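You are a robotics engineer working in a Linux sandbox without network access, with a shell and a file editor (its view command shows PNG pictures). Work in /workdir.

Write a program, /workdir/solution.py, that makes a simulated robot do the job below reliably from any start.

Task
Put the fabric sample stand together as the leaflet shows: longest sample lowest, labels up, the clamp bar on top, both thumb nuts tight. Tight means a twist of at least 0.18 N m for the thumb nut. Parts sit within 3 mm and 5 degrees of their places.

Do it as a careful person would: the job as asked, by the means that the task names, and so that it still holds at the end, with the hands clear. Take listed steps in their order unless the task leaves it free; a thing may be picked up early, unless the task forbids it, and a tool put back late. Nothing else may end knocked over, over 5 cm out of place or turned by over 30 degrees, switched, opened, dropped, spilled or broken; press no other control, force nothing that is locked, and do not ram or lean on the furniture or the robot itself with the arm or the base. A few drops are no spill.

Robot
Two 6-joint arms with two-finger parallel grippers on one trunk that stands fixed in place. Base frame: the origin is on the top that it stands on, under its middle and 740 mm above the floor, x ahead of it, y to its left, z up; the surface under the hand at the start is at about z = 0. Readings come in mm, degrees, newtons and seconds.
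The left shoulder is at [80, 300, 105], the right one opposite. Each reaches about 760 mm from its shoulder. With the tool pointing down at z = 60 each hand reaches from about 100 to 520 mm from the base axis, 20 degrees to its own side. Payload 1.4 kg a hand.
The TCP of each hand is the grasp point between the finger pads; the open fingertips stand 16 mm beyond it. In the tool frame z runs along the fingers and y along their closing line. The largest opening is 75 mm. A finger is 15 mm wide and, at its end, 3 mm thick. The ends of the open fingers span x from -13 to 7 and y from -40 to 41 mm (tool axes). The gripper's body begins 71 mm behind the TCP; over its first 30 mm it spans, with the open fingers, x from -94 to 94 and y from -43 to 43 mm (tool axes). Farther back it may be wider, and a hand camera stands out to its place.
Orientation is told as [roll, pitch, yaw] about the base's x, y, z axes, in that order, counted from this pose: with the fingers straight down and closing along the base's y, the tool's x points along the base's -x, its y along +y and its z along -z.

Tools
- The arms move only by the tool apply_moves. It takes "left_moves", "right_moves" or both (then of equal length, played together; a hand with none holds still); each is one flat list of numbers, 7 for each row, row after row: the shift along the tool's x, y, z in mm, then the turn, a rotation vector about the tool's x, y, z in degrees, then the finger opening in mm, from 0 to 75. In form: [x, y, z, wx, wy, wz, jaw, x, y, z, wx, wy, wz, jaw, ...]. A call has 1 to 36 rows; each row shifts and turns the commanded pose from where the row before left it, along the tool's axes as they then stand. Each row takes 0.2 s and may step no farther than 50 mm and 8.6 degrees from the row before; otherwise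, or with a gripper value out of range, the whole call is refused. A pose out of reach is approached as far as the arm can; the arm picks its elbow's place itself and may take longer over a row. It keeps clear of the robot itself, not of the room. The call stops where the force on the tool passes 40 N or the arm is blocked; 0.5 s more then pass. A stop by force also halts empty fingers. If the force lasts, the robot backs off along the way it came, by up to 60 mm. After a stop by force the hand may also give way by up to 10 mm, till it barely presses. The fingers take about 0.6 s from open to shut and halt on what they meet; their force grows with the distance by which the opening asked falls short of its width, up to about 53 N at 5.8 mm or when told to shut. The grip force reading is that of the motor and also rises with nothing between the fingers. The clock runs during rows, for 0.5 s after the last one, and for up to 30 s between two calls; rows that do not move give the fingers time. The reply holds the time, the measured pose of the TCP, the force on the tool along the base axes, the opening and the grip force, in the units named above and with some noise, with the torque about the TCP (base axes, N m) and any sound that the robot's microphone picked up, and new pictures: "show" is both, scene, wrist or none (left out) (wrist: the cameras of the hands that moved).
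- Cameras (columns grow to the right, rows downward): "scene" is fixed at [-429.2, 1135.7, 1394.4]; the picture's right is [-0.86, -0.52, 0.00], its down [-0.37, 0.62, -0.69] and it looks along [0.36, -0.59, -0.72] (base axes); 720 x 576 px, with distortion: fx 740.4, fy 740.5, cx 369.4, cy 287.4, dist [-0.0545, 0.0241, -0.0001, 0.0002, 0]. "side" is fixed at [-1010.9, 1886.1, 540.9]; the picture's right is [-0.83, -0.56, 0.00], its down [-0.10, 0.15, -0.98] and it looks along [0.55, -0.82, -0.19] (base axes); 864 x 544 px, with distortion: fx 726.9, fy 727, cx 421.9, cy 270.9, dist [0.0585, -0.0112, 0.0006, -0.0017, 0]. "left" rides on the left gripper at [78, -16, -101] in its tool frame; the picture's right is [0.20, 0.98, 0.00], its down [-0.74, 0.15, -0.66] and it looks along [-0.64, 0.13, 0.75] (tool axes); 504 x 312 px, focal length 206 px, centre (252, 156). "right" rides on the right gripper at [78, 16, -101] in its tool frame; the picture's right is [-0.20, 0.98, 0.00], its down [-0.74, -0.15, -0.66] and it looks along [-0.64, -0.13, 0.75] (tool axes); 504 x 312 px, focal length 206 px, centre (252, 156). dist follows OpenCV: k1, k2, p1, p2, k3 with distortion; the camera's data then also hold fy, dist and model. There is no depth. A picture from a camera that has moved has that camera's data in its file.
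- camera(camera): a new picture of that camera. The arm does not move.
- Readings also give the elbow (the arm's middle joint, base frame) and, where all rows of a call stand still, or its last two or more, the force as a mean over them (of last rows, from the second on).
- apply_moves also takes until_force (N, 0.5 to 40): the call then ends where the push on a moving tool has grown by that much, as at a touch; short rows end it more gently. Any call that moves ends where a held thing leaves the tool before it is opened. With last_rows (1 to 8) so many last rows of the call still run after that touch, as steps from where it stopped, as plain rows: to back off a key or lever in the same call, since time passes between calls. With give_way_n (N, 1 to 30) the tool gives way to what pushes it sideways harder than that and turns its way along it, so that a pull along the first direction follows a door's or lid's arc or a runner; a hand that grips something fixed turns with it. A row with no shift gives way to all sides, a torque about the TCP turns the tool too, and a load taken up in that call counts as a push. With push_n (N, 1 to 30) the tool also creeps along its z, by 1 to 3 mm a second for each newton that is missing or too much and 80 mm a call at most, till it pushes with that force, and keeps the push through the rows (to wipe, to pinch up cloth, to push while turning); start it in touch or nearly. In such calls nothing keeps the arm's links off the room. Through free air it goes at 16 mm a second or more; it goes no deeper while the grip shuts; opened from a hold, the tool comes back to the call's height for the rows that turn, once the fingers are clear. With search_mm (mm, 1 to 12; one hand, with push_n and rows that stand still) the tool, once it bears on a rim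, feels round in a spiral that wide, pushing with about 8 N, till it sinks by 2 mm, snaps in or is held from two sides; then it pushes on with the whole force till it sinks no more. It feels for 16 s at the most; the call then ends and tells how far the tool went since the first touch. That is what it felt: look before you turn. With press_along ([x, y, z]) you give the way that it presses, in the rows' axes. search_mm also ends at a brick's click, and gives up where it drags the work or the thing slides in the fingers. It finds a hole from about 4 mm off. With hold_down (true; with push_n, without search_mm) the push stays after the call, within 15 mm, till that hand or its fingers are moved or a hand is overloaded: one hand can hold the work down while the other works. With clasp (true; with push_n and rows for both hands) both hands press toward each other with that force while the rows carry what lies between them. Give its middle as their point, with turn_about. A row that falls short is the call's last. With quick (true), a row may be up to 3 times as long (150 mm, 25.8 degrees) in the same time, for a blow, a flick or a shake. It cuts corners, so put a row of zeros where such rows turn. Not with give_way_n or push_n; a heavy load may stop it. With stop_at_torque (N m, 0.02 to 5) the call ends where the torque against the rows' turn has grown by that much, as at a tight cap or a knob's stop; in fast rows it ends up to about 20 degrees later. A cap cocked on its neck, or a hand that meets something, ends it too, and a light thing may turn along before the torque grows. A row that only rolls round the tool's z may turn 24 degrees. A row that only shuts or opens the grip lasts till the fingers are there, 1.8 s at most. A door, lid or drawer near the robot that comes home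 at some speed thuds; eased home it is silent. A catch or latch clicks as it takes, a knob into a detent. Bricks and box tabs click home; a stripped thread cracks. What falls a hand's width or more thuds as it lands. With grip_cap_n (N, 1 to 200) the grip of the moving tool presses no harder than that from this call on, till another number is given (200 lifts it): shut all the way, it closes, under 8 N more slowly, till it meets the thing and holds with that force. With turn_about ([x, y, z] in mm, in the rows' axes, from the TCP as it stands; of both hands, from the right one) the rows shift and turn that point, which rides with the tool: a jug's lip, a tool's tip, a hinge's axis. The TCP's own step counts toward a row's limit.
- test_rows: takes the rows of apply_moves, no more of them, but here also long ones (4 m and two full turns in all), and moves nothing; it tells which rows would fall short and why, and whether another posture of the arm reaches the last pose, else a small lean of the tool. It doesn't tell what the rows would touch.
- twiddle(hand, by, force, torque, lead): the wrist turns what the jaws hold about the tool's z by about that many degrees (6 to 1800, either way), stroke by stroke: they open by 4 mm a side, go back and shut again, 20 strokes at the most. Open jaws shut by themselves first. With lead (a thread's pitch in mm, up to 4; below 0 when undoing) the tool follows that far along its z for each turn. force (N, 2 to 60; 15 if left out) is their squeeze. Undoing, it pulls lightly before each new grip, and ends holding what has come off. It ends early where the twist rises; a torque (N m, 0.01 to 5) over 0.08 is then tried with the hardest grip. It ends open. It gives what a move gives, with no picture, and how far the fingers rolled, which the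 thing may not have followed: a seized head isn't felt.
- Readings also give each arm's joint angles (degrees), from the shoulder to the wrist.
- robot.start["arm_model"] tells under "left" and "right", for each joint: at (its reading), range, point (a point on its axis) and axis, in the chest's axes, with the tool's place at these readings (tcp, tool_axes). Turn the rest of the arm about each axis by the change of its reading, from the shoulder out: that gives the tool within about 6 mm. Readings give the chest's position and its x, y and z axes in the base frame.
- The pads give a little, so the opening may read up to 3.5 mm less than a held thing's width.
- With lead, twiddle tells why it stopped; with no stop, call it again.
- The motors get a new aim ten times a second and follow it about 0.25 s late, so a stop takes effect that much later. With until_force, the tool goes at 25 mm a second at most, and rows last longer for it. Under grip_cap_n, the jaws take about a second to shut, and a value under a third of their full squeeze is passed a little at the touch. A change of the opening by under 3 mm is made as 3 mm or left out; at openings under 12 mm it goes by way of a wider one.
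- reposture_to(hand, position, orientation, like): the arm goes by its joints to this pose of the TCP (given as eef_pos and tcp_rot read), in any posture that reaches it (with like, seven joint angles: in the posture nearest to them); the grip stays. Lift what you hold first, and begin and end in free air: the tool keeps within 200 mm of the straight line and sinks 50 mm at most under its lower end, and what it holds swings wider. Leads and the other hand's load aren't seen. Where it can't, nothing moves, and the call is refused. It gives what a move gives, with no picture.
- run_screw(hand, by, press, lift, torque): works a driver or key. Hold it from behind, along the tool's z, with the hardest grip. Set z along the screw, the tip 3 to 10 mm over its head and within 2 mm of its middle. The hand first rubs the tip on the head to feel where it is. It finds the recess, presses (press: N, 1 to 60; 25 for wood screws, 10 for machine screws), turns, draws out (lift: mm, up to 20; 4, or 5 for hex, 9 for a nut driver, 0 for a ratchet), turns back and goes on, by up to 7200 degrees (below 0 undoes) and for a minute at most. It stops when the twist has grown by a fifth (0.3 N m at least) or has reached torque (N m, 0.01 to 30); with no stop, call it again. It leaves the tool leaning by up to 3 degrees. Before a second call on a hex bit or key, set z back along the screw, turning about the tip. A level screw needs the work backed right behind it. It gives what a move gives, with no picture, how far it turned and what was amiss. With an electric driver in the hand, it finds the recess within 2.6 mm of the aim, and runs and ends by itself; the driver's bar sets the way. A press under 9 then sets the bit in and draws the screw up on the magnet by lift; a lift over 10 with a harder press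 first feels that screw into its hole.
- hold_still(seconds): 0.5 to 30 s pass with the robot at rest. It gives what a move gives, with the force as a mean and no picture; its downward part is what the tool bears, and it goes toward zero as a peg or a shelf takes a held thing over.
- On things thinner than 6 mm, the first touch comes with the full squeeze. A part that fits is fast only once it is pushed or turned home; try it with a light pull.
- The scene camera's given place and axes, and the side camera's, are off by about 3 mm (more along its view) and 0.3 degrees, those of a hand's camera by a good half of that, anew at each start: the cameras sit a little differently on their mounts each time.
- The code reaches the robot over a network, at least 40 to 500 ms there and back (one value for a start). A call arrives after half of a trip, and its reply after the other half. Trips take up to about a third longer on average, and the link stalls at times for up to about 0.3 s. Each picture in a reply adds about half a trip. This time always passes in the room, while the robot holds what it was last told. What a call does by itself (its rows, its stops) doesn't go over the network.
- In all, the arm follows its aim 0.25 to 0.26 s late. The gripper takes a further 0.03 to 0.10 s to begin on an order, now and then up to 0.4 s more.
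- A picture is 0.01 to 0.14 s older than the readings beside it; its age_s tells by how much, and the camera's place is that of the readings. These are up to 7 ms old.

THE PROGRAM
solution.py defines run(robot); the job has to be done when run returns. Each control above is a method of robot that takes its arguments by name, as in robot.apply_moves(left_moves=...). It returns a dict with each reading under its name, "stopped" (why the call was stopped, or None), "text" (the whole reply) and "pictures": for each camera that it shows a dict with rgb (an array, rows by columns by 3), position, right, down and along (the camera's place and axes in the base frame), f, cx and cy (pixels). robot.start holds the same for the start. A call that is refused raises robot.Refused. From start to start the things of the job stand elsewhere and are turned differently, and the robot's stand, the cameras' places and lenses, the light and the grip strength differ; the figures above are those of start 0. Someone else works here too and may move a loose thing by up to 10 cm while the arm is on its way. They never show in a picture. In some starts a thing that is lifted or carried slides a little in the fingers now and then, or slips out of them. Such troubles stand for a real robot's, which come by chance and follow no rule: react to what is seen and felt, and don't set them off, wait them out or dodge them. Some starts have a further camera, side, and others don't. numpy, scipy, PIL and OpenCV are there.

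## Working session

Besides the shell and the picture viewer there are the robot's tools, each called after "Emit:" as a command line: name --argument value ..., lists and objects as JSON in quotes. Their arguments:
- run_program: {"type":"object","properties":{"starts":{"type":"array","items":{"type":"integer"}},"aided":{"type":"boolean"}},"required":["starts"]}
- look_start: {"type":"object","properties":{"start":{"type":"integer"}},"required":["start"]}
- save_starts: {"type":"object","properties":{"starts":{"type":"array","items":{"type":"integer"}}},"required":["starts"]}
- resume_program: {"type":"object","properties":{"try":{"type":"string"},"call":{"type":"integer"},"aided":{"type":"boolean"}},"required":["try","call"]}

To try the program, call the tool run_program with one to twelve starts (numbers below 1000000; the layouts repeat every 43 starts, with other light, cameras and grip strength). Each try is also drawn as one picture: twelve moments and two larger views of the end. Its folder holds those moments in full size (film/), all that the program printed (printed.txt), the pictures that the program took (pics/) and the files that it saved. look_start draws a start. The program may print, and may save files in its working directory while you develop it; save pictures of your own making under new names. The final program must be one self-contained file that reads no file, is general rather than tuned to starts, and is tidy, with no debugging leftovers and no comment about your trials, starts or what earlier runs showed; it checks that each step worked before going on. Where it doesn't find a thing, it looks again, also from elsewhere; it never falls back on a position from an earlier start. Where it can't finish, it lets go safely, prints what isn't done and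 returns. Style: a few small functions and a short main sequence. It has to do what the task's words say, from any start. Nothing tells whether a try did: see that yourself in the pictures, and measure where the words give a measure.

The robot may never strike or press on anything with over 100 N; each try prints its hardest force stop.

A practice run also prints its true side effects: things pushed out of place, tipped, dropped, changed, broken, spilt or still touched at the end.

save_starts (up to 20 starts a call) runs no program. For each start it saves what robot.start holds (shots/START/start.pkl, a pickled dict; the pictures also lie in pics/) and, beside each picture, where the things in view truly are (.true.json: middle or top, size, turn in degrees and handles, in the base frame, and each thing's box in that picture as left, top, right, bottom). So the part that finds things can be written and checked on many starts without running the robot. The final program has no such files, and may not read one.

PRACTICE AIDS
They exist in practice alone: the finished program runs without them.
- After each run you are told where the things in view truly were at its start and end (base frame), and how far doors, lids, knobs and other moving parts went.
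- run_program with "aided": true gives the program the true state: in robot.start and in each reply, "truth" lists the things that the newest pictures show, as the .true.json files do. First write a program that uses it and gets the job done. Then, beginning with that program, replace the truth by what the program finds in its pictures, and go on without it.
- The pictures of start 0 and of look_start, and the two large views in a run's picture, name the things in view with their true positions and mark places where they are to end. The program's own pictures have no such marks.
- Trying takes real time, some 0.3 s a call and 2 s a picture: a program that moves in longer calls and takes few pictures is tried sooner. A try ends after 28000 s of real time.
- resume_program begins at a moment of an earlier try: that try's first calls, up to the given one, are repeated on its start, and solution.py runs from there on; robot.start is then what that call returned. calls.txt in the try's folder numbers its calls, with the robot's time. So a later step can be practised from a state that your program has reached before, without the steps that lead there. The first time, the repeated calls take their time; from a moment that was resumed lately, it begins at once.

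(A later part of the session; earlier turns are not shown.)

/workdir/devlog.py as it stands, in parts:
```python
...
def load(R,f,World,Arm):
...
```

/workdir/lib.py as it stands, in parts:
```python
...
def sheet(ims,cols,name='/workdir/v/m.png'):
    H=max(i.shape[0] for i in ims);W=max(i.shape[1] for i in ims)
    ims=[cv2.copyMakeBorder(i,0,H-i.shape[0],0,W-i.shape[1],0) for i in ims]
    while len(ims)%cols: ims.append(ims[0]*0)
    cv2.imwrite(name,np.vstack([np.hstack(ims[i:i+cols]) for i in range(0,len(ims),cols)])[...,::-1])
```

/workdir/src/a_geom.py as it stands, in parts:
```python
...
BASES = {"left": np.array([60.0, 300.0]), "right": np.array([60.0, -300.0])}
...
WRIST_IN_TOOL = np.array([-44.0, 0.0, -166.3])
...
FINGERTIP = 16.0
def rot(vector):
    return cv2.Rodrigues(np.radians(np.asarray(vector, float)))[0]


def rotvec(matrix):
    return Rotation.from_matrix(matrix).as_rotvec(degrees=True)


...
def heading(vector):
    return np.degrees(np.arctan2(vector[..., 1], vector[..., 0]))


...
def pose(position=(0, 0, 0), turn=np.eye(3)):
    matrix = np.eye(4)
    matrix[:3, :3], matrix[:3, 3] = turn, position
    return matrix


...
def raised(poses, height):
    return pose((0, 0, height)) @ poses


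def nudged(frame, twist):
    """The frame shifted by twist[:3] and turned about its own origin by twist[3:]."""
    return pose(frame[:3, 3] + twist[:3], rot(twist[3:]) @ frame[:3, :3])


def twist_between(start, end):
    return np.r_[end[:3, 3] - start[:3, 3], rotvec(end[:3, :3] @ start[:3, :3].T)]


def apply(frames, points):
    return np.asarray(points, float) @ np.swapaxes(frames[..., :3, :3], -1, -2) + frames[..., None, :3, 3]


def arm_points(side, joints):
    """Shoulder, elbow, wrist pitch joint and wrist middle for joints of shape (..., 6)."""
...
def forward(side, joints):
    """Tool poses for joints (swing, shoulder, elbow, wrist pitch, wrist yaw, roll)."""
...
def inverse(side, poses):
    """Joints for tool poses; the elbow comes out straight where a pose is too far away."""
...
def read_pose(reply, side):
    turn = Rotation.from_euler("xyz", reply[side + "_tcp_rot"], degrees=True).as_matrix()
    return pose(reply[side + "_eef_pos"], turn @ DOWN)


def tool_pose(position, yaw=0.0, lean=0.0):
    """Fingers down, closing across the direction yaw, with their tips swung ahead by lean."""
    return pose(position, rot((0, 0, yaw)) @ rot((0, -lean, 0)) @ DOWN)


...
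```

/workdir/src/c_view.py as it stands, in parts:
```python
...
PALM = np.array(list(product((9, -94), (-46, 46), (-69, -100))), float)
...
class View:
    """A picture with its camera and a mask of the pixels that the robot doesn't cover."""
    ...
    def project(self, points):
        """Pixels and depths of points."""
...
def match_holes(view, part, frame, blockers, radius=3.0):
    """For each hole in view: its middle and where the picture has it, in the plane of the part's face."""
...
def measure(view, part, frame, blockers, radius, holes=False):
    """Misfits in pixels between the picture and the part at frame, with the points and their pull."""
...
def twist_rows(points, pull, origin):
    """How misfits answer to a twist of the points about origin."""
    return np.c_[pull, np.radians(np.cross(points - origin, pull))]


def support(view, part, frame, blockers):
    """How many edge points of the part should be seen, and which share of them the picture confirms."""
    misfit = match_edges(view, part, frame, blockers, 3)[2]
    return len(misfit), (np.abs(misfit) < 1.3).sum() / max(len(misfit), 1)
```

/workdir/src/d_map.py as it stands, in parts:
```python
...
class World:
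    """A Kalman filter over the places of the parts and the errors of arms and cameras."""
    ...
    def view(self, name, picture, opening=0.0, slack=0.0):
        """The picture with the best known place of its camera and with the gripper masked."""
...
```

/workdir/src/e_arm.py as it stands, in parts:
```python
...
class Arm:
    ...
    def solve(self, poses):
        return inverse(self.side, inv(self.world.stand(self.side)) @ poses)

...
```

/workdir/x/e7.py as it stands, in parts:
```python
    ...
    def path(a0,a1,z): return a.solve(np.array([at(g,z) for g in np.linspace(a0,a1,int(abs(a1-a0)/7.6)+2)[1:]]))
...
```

```bash
cd /workdir && cut -c1-200 $(ls -d runs/* | tail -1)/dbg.txt | sed 's/\.0,/,/g;s/\.0\]/]/g'
```

```text
[24] centre [408.23  19.21 101.06] [408.46  21.17  90.65]
[25] turn [ 0.44 -0.19  0.59] [([407, 20, 100], -50, 0), ([365, 20, 49], -90, 0)] 25.4 [-1.4, -2.3, -0.3] [-0.13, 0.01, 0.01] []
[27] back [ 4.32 -1.54  1.17] [([407, 20, 100], -51, 0), ([365, 20, 49], -90, 0)] 42.4 [-2.8, -1, -0.5] [0.01, -0.01, -0.03] []
[29] turn [-0.08 -0.29  0.88] [([407, 20, 100], -139, 0), ([365, 20, 49], -90, 0)] 25.4 [-1.8, -2.1, -0.3] [-0.15, 0.05, 0.06] []
[31] back [ 3.8  -1.95  1.36] [([407, 20, 100], -139, 0), ([365, 20, 49], -90, 0)] 42.4 [-2.6, -1.9, -1] [0.03, -0.01, -0.05] []
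[33] turn [-0.87  0.02  1.27] [([407, 20, 100], 132, 0), ([365, 20, 49], -90, 0)] 25.4 [-1.9, -3, 0.5] [-0.02, 0.11, 0.05] []
[35] back [ 4.41 -1.75  1.37] [([407, 20, 100], 131, 0), ([365, 20, 49], -90, 0)] 42.4 [-1.7, -2, -2.1] [0, -0.03, -0.05] []
[37] turn [-0.18 -0.3   1.08] [([407, 20, 99], 42, 0), ([365, 20, 49], -90, 0)] 25.4 [-2.2, -2.5, -0.5] [-0.06, 0.08, 0.04] []
[39] back [ 5.33 -1.13  1.89] [([407, 20, 99], 42, 0), ([365, 20, 49], -90, 0)] 42.4 [-2.7, -2.2, -1.3] [0.02, -0.01, 0] []
[41] turn [-0.36  0.04  1.3 ] [([407, 20, 99], -48, 0), ([365, 20, 49], -90, 0)] 25.4 [-1.9, -2.5, 0.1] [-0.03, 0.11, 0.07] []
[43] back [ 4.82 -2.05  1.29] [([407, 20, 99], -48, 0), ([365, 20, 49], -90, 0)] 42.4 [-3.3, -1.4, -2.1] [0, -0.02, -0.01] []
[45] turn [-0.62  0.34  1.71] [([407, 20, 99], -138, 0), ([365, 20, 49], -90, 0)] 25.4 [-2.2, -3.2, -0.5] [-0.04, 0.11, 0.08] []
[47] back [ 5.02 -2.63  1.71] [([407, 20, 99], -138, 0), ([365, 20, 49], -90, 0)] 42.4 [-2.3, -1.4, -1.5] [-0.01, -0.02, -0.02] []
[49] turn [-0.74 -0.02  1.48] [([407, 20, 99], 132, 0), ([365, 20, 49], -90, 0)] 25.4 [-2, -1.3, 1] [-0.06, 0.11, 0.08] []
[51] back [ 5.14 -1.27  0.58] [([407, 20, 99], 132, 0), ([365, 20, 49], -90, 0)] 42.4 [-3.7, -1.8, -1.1] [-0.01, -0.02, -0.02] []
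[53] turn [-0.35  0.56  0.49] [([407, 20, 98], 43, 0), ([365, 20, 49], -90, 0)] 25.4 [-2.1, -2.4, 0.9] [-0.09, 0.11, 0.07] []
[55] back [ 5.03 -1.95  1.19] [([407, 20, 98], 42, 0), ([365, 20, 49], -90, 0)] 42.4 [-2, -1.8, -1.8] [-0.01, -0.01, -0.02] []
[57] turn [-0.88  0.49  1.29] [([407, 20, 98], -48, 0), ([365, 20, 49], -90, 0)] 25.4 [-2.2, -2.7, 1] [-0.16, 0.1, 0.06] []
[59] back [ 6.04 -2.23  2.12] [([407, 20, 98], -48, 0), ([365, 20, 49], -90, 0)] 42.4 [-2.1, -2.3, -1.6] [0.02, -0.03, -0.02] []
[61] turn [-0.97  0.38  1.8 ] [([407, 20, 98], -138, 0), ([365, 20, 49], -90, 0)] 25.4 [-1.7, -2.6, -0.3] [0.02, 0.15, 0.06] []
[63] back [ 4.83 -1.96  1.19] [([407, 20, 98], -138, 0), ([365, 20, 49], -90, 0)] 42.4 [-3.4, -3, -1.2] [0.02, -0.03, -0.02] []
[65] turn [-0.96  0.91  1.19] [([407, 20, 98], 132, 0), ([365, 20, 49], -90, 0)] 25.4 [-1.6, -3.2, 0.8] [-0.06, 0.13, 0.08] []
[67] back [ 5.43 -2.25  1.7 ] [([407, 20, 98], 132, 0), ([365, 20, 49], -90, 0)] 42.4 [-4, -2.6, -0.9] [0, -0.02, -0.04] []
[69] turn [-1.22  0.52  1.98] [([407, 20, 97], 43, 0), ([365, 20, 49], -90, 0)] 25.4 [-1.1, -2.4, -0.6] [-0.08, 0.1, -0.01] []
[71] back [ 5.33 -1.97  0.79] [([407, 20, 97], 42, 0), ([365, 20, 49], -90, 0)] 42.4 [-3.2, -1.8, -0.5] [0.02, -0.02, -0.02] []
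[73] turn [-0.82  0.63  0.79] [([407, 20, 97], -47, 0), ([365, 20, 49], -90, 0)] 25.4 [-1.7, -3.7, -0.2] [0.02, 0.15, 0.06] []
[75] back [ 5.03 -2.47  1.19] [([407, 20, 97], -48, 0), ([365, 20, 49], -90, 0)] 42.4 [-2.1, -1.5, -1.2] [0, 0, -0.01] []
[77] turn [-1.27  0.7   0.59] [([408, 20, 97], -138, 0), ([366, 20, 49], -90, 0)] 25.4 [-1.8, -3.5, -0.3] [0, 0.11, 0.04] []
[79] back [ 6.04 -2.16  1.31] [([408, 20, 97], -138, 0), ([366, 20, 49], -90, 0)] 42.4 [-2.4, -1.9, -0.2] [-0.01, 0.01, 0] []
[81] turn [-1.1   1.05  0.89] [([408, 20, 97], 132, 0), ([366, 20, 49], -90, 0)] 25.4 [-1.5, -2.4, -0.8] [0.02, 0.14, 0.02] []
[83] back [ 5.24 -2.27  1.  ] [([408, 20, 97], 132, 0), ([366, 20, 49], -90, 0)] 42.4 [-2.8, -0.8, -1.7] [-0.01, 0, -0.03] []
[85] turn [-1.12  1.08  0.98] [([408, 20, 96], 43, 0), ([366, 20, 49], -90, 0)] 25.4 [-1.1, -2.4, 0.3] [-0.08, 0.12, 0.06] []
[87] back [ 5.96 -1.87  0.71] [([408, 20, 96], 42, 0), ([366, 20, 49], -90, 0)] 42.4 [-3.1, -0.7, -0.9] [0, -0.03, -0.01] []
[89] turn [-0.54  0.86  0.28] [([408, 20, 96], -48, 0), ([366, 20, 49], -90, 0)] 25.4 [-2.4, -2.5, -0.2] [0.09, -0.12, 0.08] []
[91] back [ 6.85 -1.96  1.42] [([408, 20, 96], -48, 0), ([366, 20, 49], -90, 0)] 42.4 [-3.3, -2, -0.7] [-0.01, -0.07, 0.01] []
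[93] turn [-1.22  0.66  1.19] [([408, 20, 96], -138, 0), ([366, 20, 49], -90, 0)] 25.4 [-2.5, -2.8, 1.1] [-0.02, 0.12, 0.03] []
[95] back [ 7.23 -2.68  1.12] [([408, 20, 96], -138, 0), ([366, 20, 49], -90, 0)] 42.4 [-2.8, -1.3, -1] [-0.02, -0.07, -0.03] []
[97] turn [-1.74  0.93  0.9 ] [([408, 20, 96], 132, 0), ([366, 20, 49], -90, 0)] 25.4 [-2.4, -2.4, 0.6] [0.01, 0.12, 0.03] []
[99] back [ 6.86 -2.06  1.53] [([408, 20, 96], 132, 0), ([366, 20, 49], -90, 0)] 42.4 [-2.7, -2.1, -1.5] [0.01, -0.04, -0.01] []
[101] turn [-0.94  1.12  1.1 ] [([408, 20, 95], 42, 0), ([366, 20, 49], -90, 0)] 25.4 [-1.9, -2.8, 0.3] [0.01, 0.13, 0.03] []
[103] back [ 6.64 -2.27  1.32] [([408, 20, 95], 42, 0), ([366, 20, 49], -90, 0)] 42.4 [-2.4, -2.5, -1.3] [0.01, -0.01, -0.02] []
[105] turn [-1.05  1.01  0.9 ] [([408, 20, 95], -47, 0), ([366, 20, 49], -90, 0)] 25.4 [-3.9, -3.2, 0.5] [0.06, 0.06, 0.03] []
[107] back [ 7.35 -2.49  0.13] [([408, 20, 95], -48, 0), ([366, 20, 49], -90, 0)] 42.4 [-2.7, -2.2, -1.3] [0.01, -0.03, -0.01] []
[109] turn [-1.34  1.2  -0.11] [([408, 20, 95], -138, 0), ([366, 20, 49], -90, 0)] 25.4 [-1.6, -2.8, 0.4] [0.07, 0.08, 0.01] []
[111] back [ 7.53 -3.78  0.84] [([408, 20, 95], -138, 0), ([366, 20, 49], -90, 0)] 42.4 [-2.9, -2.1, -1.1] [0, -0.01, -0.01] []
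[113] turn [-1.74  1.12  0.9 ] [([408, 20, 95], 132, 0), ([366, 20, 49], -90, 0)] 25.4 [-2.6, -2.8, -0.1] [-0.05, 0.15, 0.05] []
[115] back [ 6.95 -3.07  1.24] [([408, 20, 95], 132, 0), ([366, 20, 49], -90, 0)] 42.4 [-3.3, -1.7, -1] [-0.03, -0.04, -0.05] []
[117] turn [-1.56  0.91  1.29] [([408, 20, 94], 42, 0), ([366, 20, 49], -90, 0)] 25.4 [-1.9, -2.1, 0.8] [-0.05, 0.11, 0.06] []
[119] back [ 7.17 -2.18  0.54] [([408, 20, 94], 42, 0), ([366, 20, 49], -90, 0)] 42.4 [-2.8, -2, -1.4] [0.01, -0.06, -0.02] []
[121] turn [4.97 1.65 0.51] [([408, 20, 94], -6, 0), ([366, 20, 49], -90, 0)] 25.4 [-1, -3.6, -0.8] [-0.01, 0.05, 0.42] []
[123] back [ 8.05 -3.39  0.25] [([408, 20, 94], -6, 0), ([366, 20, 49], -90, 0)] 42.4 [-3, -2, -2.1] [-0.02, -0.04, -0.03] []
[125] STOP stopped in row 11 (right hand): the held thing left the tool; the commanded pose is now the measured one clock: 278.6
left_eef_pos: [398, 294.3, 127.5]
left_tcp_rot: [-0.6, 0.1, 0.1]
left_ft_force: [0.4, -0.5, -0.4]
left_moment: [0.01, 0.01, 0.01]
left_width: 75.0
left_finger_force: 0.1
left_joint angles: [0.6, 25, 0, 73.5, 81.7, 89.4, 0.7]
left_elbow: [191, 299, 344]
right_eef_pos: [421.5,
```

```bash
cd /workdir
python3 - <<'E'
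import sys;sys.path.insert(0,'/workdir')
from lib import *
L={e.get('n'):e for e in pickle.load(open('runs/017_start0/log.pkl','rb'))}
for n in (117,121,123,125):
    r=L[n]['reply'];print(n,r['stopped'],heading(-read_pose(r,'right')[:3,0]),r['right_moment'],r['right_width'],r['right_finger_force'],[k for k in r if 'left' not in k and 'right' not in k],[l for l in r['text'].split('\n') if not l.startswith(('left','right','chest'))],L[n]['dt'])
E
```

```text
117 None -2.4999999999999996 [-0.05, 0.11, 0.06] 25.4 53.1 ['stopped', 'text', 'clock', 'chest position', 'chest axes', 'truth', 'pictures'] ['clock: 259.8'] 4.869025945663452
121 None -0.8 [-0.01, 0.05, 0.42] 25.4 53.4 ['stopped', 'text', 'clock', 'chest position', 'chest axes', 'truth', 'pictures'] ['clock: 269.6'] 3.306856155395508
123 None 86.3 [-0.02, -0.04, -0.03] 42.4 0.0 ['stopped', 'text', 'clock', 'chest position', 'chest axes', 'truth', 'pictures'] ['clock: 274.4'] 2.1180543899536133
125 stopped in row 11 (right hand): the held thing left the tool; the commanded pose is now the measured one 15.399999999999999 [0.04, -0.04, 0.02] 0.0 36.3 ['stopped', 'text', 'clock', 'chest position', 'chest axes', 'truth', 'pictures'] ['clock: 278.6', 'stopped in row 11 (right hand): the held thing left the tool; the commanded pose is now the measured one'] 3.393423557281494
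```

```bash
cd /workdir && python3 - <<'E'
import sys;sys.path.insert(0,'/workdir')
from lib import *
L=pickle.load(open('runs/017_start0/log.pkl','rb'))
d=pickle.load(open('ck/016_start0_24.pkl','rb'))
C=forward('right',d['arms']['right']['aim'])
for e in L[1:]:
    rows=np.array(e['kw']['right_moves']).reshape(-1,7)
    for r in rows: C=C@pose(r[:3],rot(r[3:6]))
    T=read_pose(e['reply'],'right')
    if e['n']%4==3 and e['n']%12==3 or e['n']%12==1: print(e['n'],len(rows),round(e['dt'],1),inverse('right',C),inverse('right',T)-inverse('right',C),twist_between(C,T)[:3])
print(rows)
E
```

```text
25 8 2.8 [ 45.67  39.27  55.52  69.04 -17.74 -46.29] [-0.43 -1.4   0.75 -0.33  0.41  1.65] [ 0.55 -3.95  7.41]
27 14 2.2 [39.23 39.35 54.88 69.52 19.04 46.01] [ 0.27 -1.23  1.01 -0.9  -0.92 -1.19] [-0.51 -0.23  4.94]
37 14 4.8 [ 45.67  39.25  55.65  68.93 -17.74 -46.29] [-0.48 -1.73  1.19 -0.6   0.71  1.75] [-0.04 -4.06  7.91]
39 14 2.1 [39.23 39.32 55.07 69.36 19.04 46.  ] [ 0.18 -0.9   0.32 -0.58 -0.82 -1.31] [0.49 0.16 5.64]
49 14 4.4 [ 45.67  39.22  55.83  68.77 -17.74 -46.29] [-0.57 -1.65  0.92 -0.3   1.03  1.6 ] [-0.44 -3.97  8.3 ]
51 14 2.1 [39.23 39.28 55.26 69.2  19.04 46.  ] [ 0.23 -1.    0.77 -0.93 -0.96 -1.53] [0.29 0.05 4.33]
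61 14 4.0 [ 45.67  39.19  56.02  68.62 -17.74 -46.29] [-0.62 -1.07 -0.2   0.63  1.21  1.63] [-0.44 -3.88  8.6 ]
63 14 2.0 [39.23 39.25 55.45 69.04 19.04 46.  ] [ 0.13 -0.98  0.58 -0.58 -0.79 -1.38] [-0.   -0.66  4.93]
73 14 5.0 [ 45.67  39.16  56.2   68.46 -17.74 -46.3 ] [-0.68 -1.12  0.13  0.3   1.27  1.61] [-0.03 -3.89  7.59]
75 14 2.1 [39.23 39.22 55.63 68.89 19.04 46.  ] [ 0.1  -0.95  0.52 -0.5  -0.88 -1.43] [ 0.2  -1.17  4.92]
85 14 5.2 [ 45.67  39.13  56.38  68.31 -17.74 -46.3 ] [-0.79 -1.03 -0.09  0.44  1.55  1.8 ] [ 0.17 -4.    7.79]
87 14 2.2 [39.23 39.19 55.82 68.73 19.04 46.  ] [ 0.04 -0.46 -0.19 -0.14 -0.75 -1.42] [ 1.1  -0.58  4.42]
97 14 4.1 [ 45.68  39.11  56.56  68.15 -17.74 -46.3 ] [-0.88 -0.68 -0.73  1.15  1.84  1.48] [-0.43 -4.21  7.68]
99 14 2.4 [39.23 39.16 56.01 68.57 19.04 46.  ] [-0.06 -0.19 -0.82  0.29 -0.69 -1.22] [ 2.   -0.79  5.21]
109 14 4.3 [ 45.68  39.08  56.74  68.   -17.74 -46.3 ] [-0.94 -0.78 -0.31  0.68  2.    1.58] [-0.02 -3.92  6.67]
111 14 2.1 [39.23 39.13 56.19 68.41 19.04 46.  ] [-0.41 -0.48 -0.15 -0.1  -0.26 -0.99] [ 2.71 -2.5   4.5 ]
121 14 3.3 [ 45.68  39.06  56.92  67.84 -17.74 -46.3 ] [-1.08 -0.67 -0.36 -0.72  1.36  3.65] [ 6.28 -3.43  7.27]
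123 14 2.1 [39.23 39.11 56.37 68.26 19.04 46.  ] [-0.4  -0.16 -0.55  0.07 -0.32 -1.16] [ 3.21 -2.11  3.9 ]
[[-2.15  0.4  -2.17  2.74 -0.09  3.62  0.  ]
 [-2.32  0.61 -2.22  2.73 -0.36  3.7   0.  ]
 [-0.25  0.61 -0.11  3.05 -0.07  6.89  0.  ]
 [-0.23  0.63 -0.09  3.04 -0.07  6.88  0.  ]
 [-0.2   0.64 -0.08  3.03 -0.06  6.88  0.  ]
 [-0.17  0.65 -0.06  3.03 -0.06  6.87  0.  ]
 [-0.14  0.66 -0.04  3.03 -0.05  6.86  0.  ]
 [ 5.55  0.57  7.63  3.22  2.16  6.77  0.  ]
 [-0.06  0.63 -0.01  3.04 -0.04  6.84  0.  ]
 [-0.02  0.61 -0.    3.04 -0.04  6.83  0.  ]
 [ 0.02  0.58  0.01  3.04 -0.04  6.82  0.  ]
 [ 0.04  0.54  0.03  3.04 -0.04  6.81  0.  ]
 [ 0.07  0.5   0.05  3.04 -0.04  6.81  0.  ]
 [ 0.   -0.   -0.   -0.   -0.    0.    0.  ]]
```

```bash
cd /workdir && python3 - <<'E'
import sys;sys.path.insert(0,'/workdir')
from lib import *
L=pickle.load(open('runs/017_start0/log.pkl','rb'))
d=pickle.load(open('ck/016_start0_24.pkl','rb'))
for dec in (1,2,3):
  C=forward('right',d['arms']['right']['aim']);D=C.copy()
  for e in L[1:]:
    rows=np.array(e['kw']['right_moves']).reshape(-1,7)
    for r in rows:
        C=C@pose(r[:3],rot(r[3:6]));r=r.round(dec);D=D@pose(r[:3],rot(r[3:6]))
    if e['n'] in(27,75,123): print(dec,e['n'],inverse('right',D)-inverse('right',C),twist_between(C,D))
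for e in L[1:]:
    if e['n']%4==3: print(e['n'],e['reply']['right_eef_pos'],e['reply']['right_tcp_rot'],e['reply']['right_joint angles'])
E
```

```text
1 27 [ 0.03 -0.14  0.26 -0.29 -0.18 -0.26] [ 0.21  0.01 -0.09 -0.03 -0.13 -0.26]
1 75 [-1.57 -3.6   6.98 -6.52  3.7  -0.84] [ 2.28 -0.49 -0.44  4.71  0.12 -1.18]
1 123 [ -3.35  -6.43  13.13 -12.96   8.17  -1.46] [ 5.2  -0.48 -1.57  9.93  0.47 -1.89]
2 27 [-0.    0.02 -0.03  0.03  0.01 -0.02] [-0.02  0.01  0.01  0.    0.02 -0.01]
2 75 [-0.07  0.24 -0.44  0.39  0.22 -0.23] [-0.25 -0.03  0.15  0.04  0.38 -0.22]
2 123 [-0.14  0.38 -0.73  0.71  0.42 -0.31] [-0.6  -0.18  0.3   0.07  0.67 -0.31]
3 27 [-0.  0. -0.  0.  0.  0.] [ 0. -0. -0. -0.  0.  0.]
3 75 [ 0.    0.04 -0.06  0.06 -0.   -0.  ] [-0.01 -0.01 -0.01 -0.02  0.02 -0.  ]
3 123 [-0.    0.07 -0.12  0.1  -0.   -0.  ] [-0.01 -0.01  0.   -0.03  0.04 -0.  ]
27 [411.6, 18.6, 115.6] [0.0, -24.9, 87.1] [39.5, 38.1, 0.0, 55.9, 68.6, 71.9, -44.8]
31 [411.1, 18.2, 115.6] [0.0, -25.0, 87.0] [39.5, 37.9, 0.0, 56.2, 68.5, 71.9, -44.7]
35 [411.7, 18.4, 115.4] [0.0, -25.0, 87.1] [39.4, 38.0, 0.0, 56.1, 68.5, 71.7, -44.9]
39 [412.6, 19.0, 115.7] [0.1, -25.0, 86.9] [39.4, 38.4, 0.0, 55.3, 68.9, 71.8, -44.7]
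43 [412.1, 18.1, 114.9] [0.1, -24.9, 87.0] [39.4, 38.2, 0.0, 55.9, 68.6, 71.8, -44.9]
47 [412.3, 17.5, 115.1] [0.3, -24.9, 87.2] [39.3, 38.4, 0.0, 55.5, 69.1, 71.6, -45.2]
51 [412.4, 18.9, 113.8] [0.1, -24.9, 86.7] [39.5, 38.3, 0.0, 56.0, 68.4, 71.9, -44.5]
55 [412.3, 18.2, 114.2] [0.2, -24.9, 86.8] [39.4, 38.2, 0.0, 55.9, 68.6, 71.7, -44.7]
59 [413.3, 17.9, 114.9] [0.3, -24.8, 86.8] [39.2, 38.7, 0.0, 55.0, 69.2, 71.7, -44.9]
63 [412.1, 18.2, 113.8] [0.3, -24.9, 86.7] [39.4, 38.3, 0.0, 55.9, 68.6, 71.8, -44.6]
67 [412.7, 17.9, 114.1] [0.3, -24.9, 86.7] [39.3, 38.4, 0.0, 55.7, 68.7, 71.7, -44.7]
71 [412.6, 18.2, 113.0] [0.3, -25.0, 86.7] [39.3, 38.3, 0.0, 56.1, 68.3, 71.7, -44.6]
75 [412.3, 17.7, 113.2] [0.3, -24.8, 86.6] [39.3, 38.4, 0.0, 56.0, 68.5, 71.8, -44.6]
79 [413.3, 18.0, 113.1] [0.4, -24.9, 86.6] [39.2, 38.6, 0.0, 55.7, 68.6, 71.7, -44.7]
83 [412.5, 17.9, 112.6] [0.5, -24.9, 86.7] [39.3, 38.5, 0.0, 55.9, 68.6, 71.6, -44.7]
87 [413.2, 18.3, 112.1] [0.5, -24.8, 86.5] [39.3, 38.7, 0.0, 55.6, 68.6, 71.7, -44.6]
91 [414.1, 18.2, 112.6] [0.4, -24.9, 86.7] [39.2, 38.8, 0.0, 55.4, 68.7, 71.6, -44.8]
95 [414.5, 17.5, 112.1] [0.3, -25.0, 86.6] [39.1, 38.6, 0.0, 55.9, 68.2, 71.6, -44.8]
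99 [414.1, 18.1, 112.3] [0.5, -24.8, 86.6] [39.2, 39.0, 0.0, 55.2, 68.8, 71.6, -44.8]
103 [413.9, 17.9, 111.9] [0.5, -25.0, 86.5] [39.1, 38.7, 0.0, 55.8, 68.4, 71.5, -44.7]
107 [414.6, 17.7, 110.5] [0.6, -25.1, 86.7] [39.0, 38.7, 0.0, 56.0, 68.2, 71.3, -45.0]
111 [414.8, 16.4, 111.0] [0.7, -25.1, 86.5] [38.8, 38.8, 0.0, 55.9, 68.4, 71.2, -45.0]
115 [414.2, 17.1, 111.2] [0.7, -24.9, 86.4] [39.0, 38.9, 0.0, 55.6, 68.7, 71.4, -44.8]
119 [414.4, 18.0, 110.3] [0.8, -24.9, 86.4] [39.0, 39.1, 0.0, 55.4, 68.7, 71.4, -44.8]
123 [415.3, 16.8, 109.8] [0.8, -25.0, 86.3] [38.8, 38.9, 0.0, 55.8, 68.4, 71.3, -44.9]
```

View /workdir/runs/013_start0/d129.png

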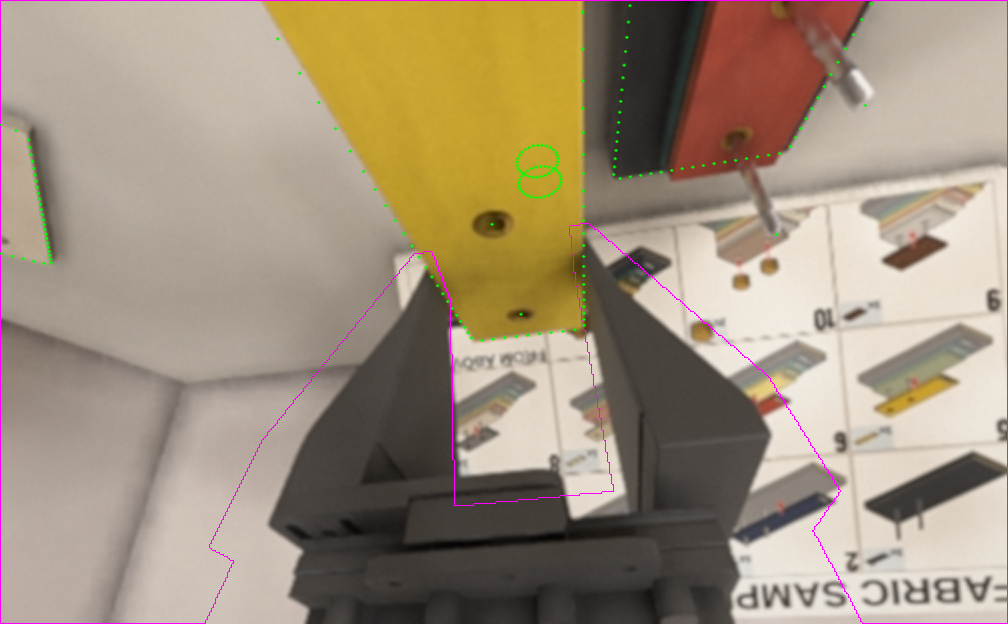

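```bash
cd /workdir && python3 - <<'E'
import sys;sys.path.insert(0,'/workdir')
from lib import *
L={e.get('n'):e for e in pickle.load(open('runs/013_start0/log.pkl','rb'))}
ims=[]
for n,box in ((129,(120,0,320,180)),(129,(290,0,490,180)),(122,(120,0,320,180)),(96,(170,0,370,180)),(89,(170,0,370,180)),(120,(150,0,350,180))):
    im=list(L[n]['reply']['pictures'].values())[0]['rgb'][box[1]:box[3],box[0]:box[2]]
    ims.append(cv2.resize(np.uint8(255*(im/255.)**.75),None,fx=3,fy=3,interpolation=cv2.INTER_LANCZOS4))
sheet(ims,3)
E
```

```text
(no output)
```

View /workdir/v/m.png

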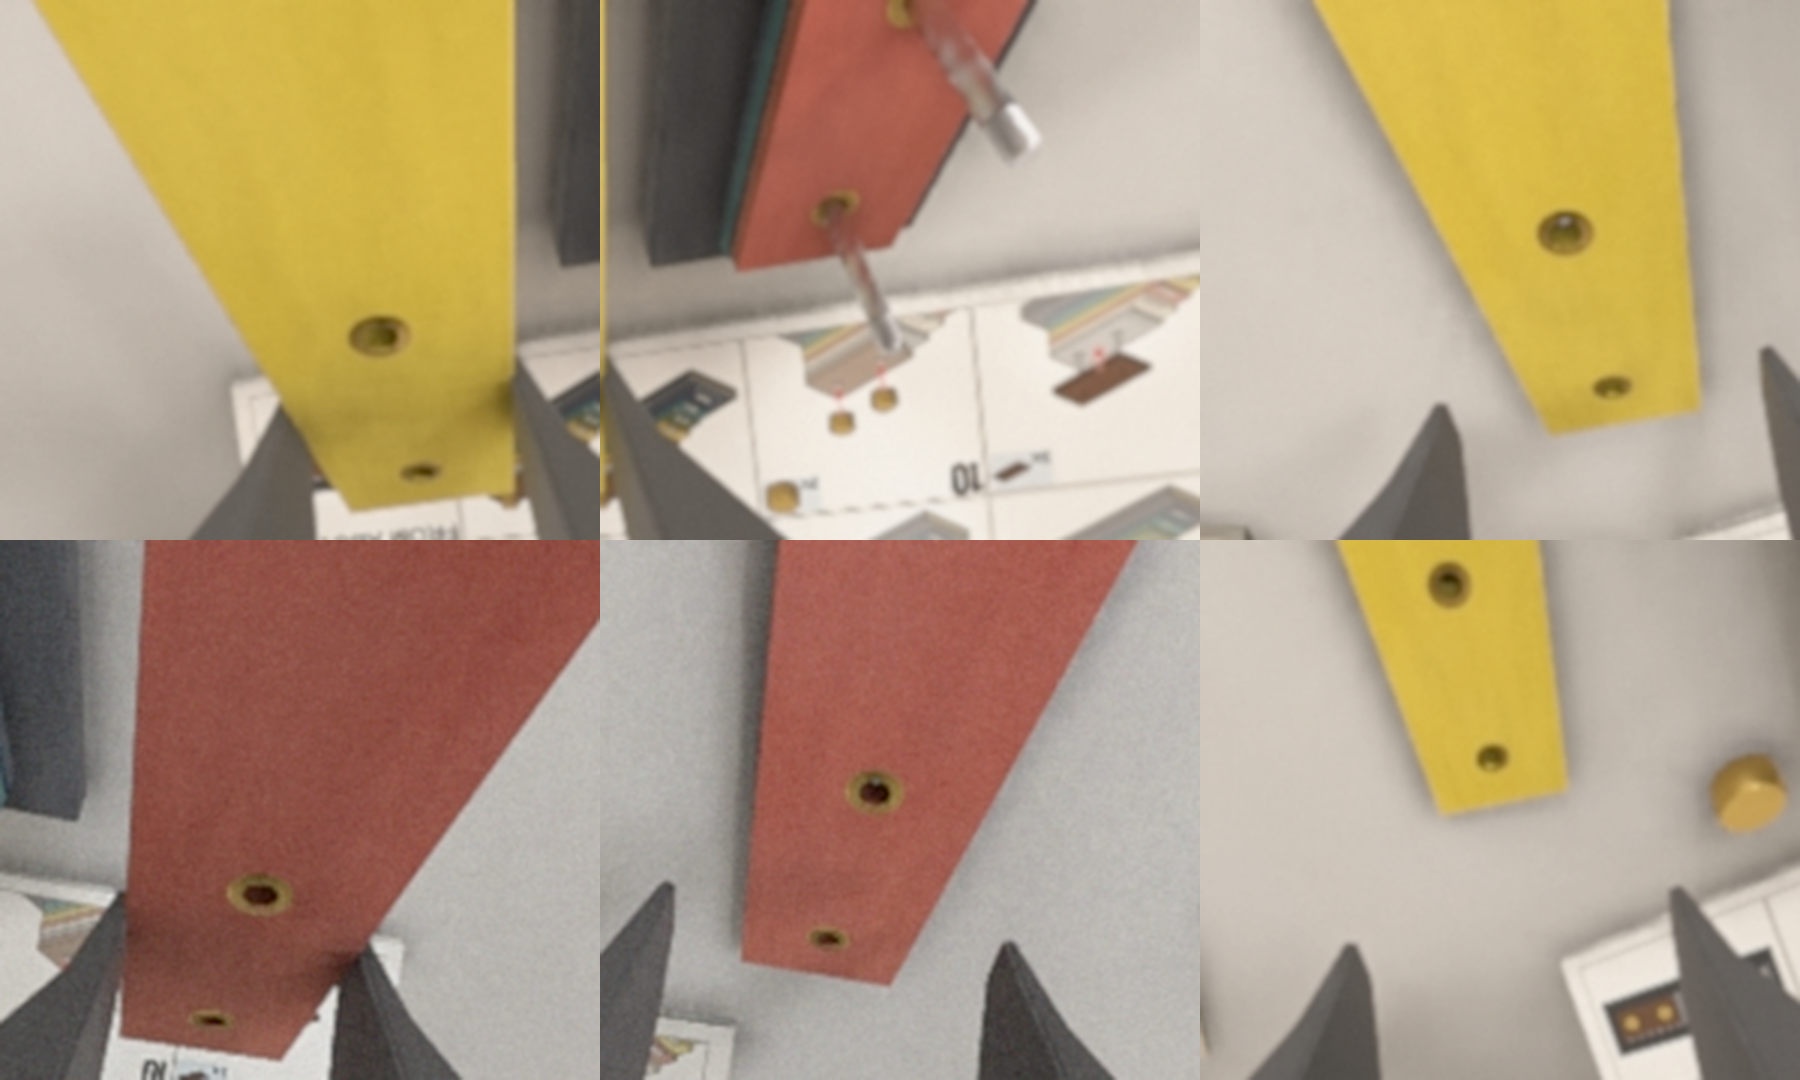

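```bash
cd /workdir && cat > t/hold2.py <<'E'
import sys;sys.path.insert(0,'/workdir')
from lib import *
LL=pickle.load(open('runs/013_start0/log.pkl','rb'));L={e.get('n'):e for e in LL}
w=World(LL[0]['reply'])
def grasp(along,lean,flip=0): return tool_pose((along,0,0),flip,lean)@pose((0,0,-FINGERTIP))
for ns,side,pi,along in (((10,13),'right',1,45),((70,73),'left',2,50),((93,96),'left',5,25),((126,129),'right',4,40)):
  p=w.parts[pi]
  for n in ns:
    v=w.view(side,L[n]['reply']['pictures'][side],49.);v.camera=w.mounts[side]
    F=inv(raised(grasp(along,22),2));F0=F.copy()
    for r in (16,12,8,6,4,3,2,2,2):
        pts,pull,mis,wt=measure(v,p,F,[],r)
        rows=twist_rows(pts,pull,F[:3,3]);W=rows.T*wt
        ax=np.kron(np.eye(2),F[:3,:3]);I=ax@np.diag(np.array([10,10,10,2,10,10.])**-2)@ax.T
        F=nudged(F,np.linalg.solve(W@rows+I,W@mis-I@twist_between(F0,F)))
    loc=apply(inv(F),pts)
    hs=match_holes(v,p,F,[],6)
    print(n,p.name,'tool in part',inv(F)[:3,3]+16*inv(F)[:3,2],rotvec(inv(F)[:3,:3]@grasp(0,22)[:3,:3].T),'rms',mis.std().round(2),len(mis),support(v,p,F,[]),'holes',[apply(inv(F),h)[1,:2]-apply(inv(F),h)[0,:2] for h in hs])
    if n in(129,96):
        for sg in (1,-1): print('   ',mis[loc[:,1]*sg>24])
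        print('   ',mis[abs(loc[:,1])<24])
E
python3 t/hold2.py
```

```text
10 navy sample tool in part [43.62 -1.08  4.27] [-0.01 -0.18  0.56] rms 0.1 40 (40, np.float64(1.0)) holes [array([ 0.53, -0.09])]
13 navy sample tool in part [42.84 -1.01  4.63] [-0.06 -0.18  0.58] rms 0.22 41 (41, np.float64(1.0)) holes [array([ 0.5 , -0.07])]
70 teal sample tool in part [50.02  1.89  1.39] [ 0.08 -0.51  0.47] rms 0.14 37 (37, np.float64(1.0)) holes [array([-0.24,  0.08]), array([-1.03, -0.1 ])]
73 teal sample tool in part [50.78  1.94  1.3 ] [ 0.11 -0.33  0.5 ] rms 0.18 34 (34, np.float64(1.0)) holes [array([0.35, 0.13]), array([-0.56,  0.2 ])]
93 red sample tool in part [24.79  1.78  1.94] [ 0.22 -0.7   0.83] rms 0.1 36 (36, np.float64(1.0)) holes [array([-1.01, -0.2 ]), array([-0.52, -0.27])]
96 red sample tool in part [25.08  1.89  1.84] [ 0.1  -0.79  0.76] rms 0.22 36 (36, np.float64(1.0)) holes [array([-0.3 , -0.02]), array([-0.41, -0.43])]
    [ 0.03 -0.06  0.03 -0.02  0.09  1.17 -0.07  0.01 -0.09 -0.06  0.02  0.01  0.05 -0.06  0.05 -0.01  0.01 -0.08]
    [ 0.03  0.25 -0.22 -0.01  0.33 -0.03  0.32  0.01 -0.09]
    [ 0.12  0.05 -0.08  0.04 -0.05 -0.02  0.06  0.04 -0.05]
126 yellow sample tool in part [47.51  0.55  9.14] [ 0.12 -4.31  2.76] rms 0.89 25 (36, np.float64(0.6111111111111112)) holes []
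129 yellow sample tool in part [39.48 -1.31  4.31] [-0.07  0.23  0.9 ] rms 0.19 34 (35, np.float64(0.9714285714285714)) holes [array([ 0.75, -0.67]), array([ 0.63, -0.28])]
    [-0.05 -0.09 -0.26  0.18  0.31  0.35 -0.11 -0.12  0.04  0.09]
    [ 0.06 -0.01 -0.1   0.1   0.11  0.08  0.05  0.15  0.1   0.1  -0.39  0.12 -0.23  0.43  0.16]
    [-0.04 -0.06 -0.08 -0.04  0.03  0.02  0.03  0.67  0.06]
```

```bash
cd /workdir && python3 - <<'E'
import sys;sys.path.insert(0,'/workdir')
from lib import *
ims=[]
for s,name in ((0,'side'),(0,'scene'),(18,'scene'),(34,'scene')):
    st=pickle.load(open(f'shots/{s}/start.pkl','rb'));v=View(name,st['pictures'][name])
    im=cv2.resize(v.picture['rgb'],None,fx=3,fy=3,interpolation=cv2.INTER_CUBIC)
    P=[[0,0,z] for z in range(0,700,50)]+[[-100,0,z] for z in range(0,700,50)]
    for side in BASES:
        T=read_pose(st,side);P+=list(arm_points(side,inverse(side,T)))+list(apply(T,PALM))+list(apply(T,[[0,0,16],[78,0,-101],[94,0,-71],WRIST_IN_TOOL]))
    uv=v.project(np.array(P,float))[0]*3+1
    for u in uv: cv2.circle(im,tuple(np.int32(u)),3,(255,0,0),-1)
    c=np.int32(v.project(np.array([[200.,0,250]]))[0][0]*3)
    x0=max(0,c[0]-500);y0=max(0,c[1]-480)
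    ims.append(im[y0:y0+960,x0:x0+1000])
sheet(ims,2)
E
```

```text
(no output)
```

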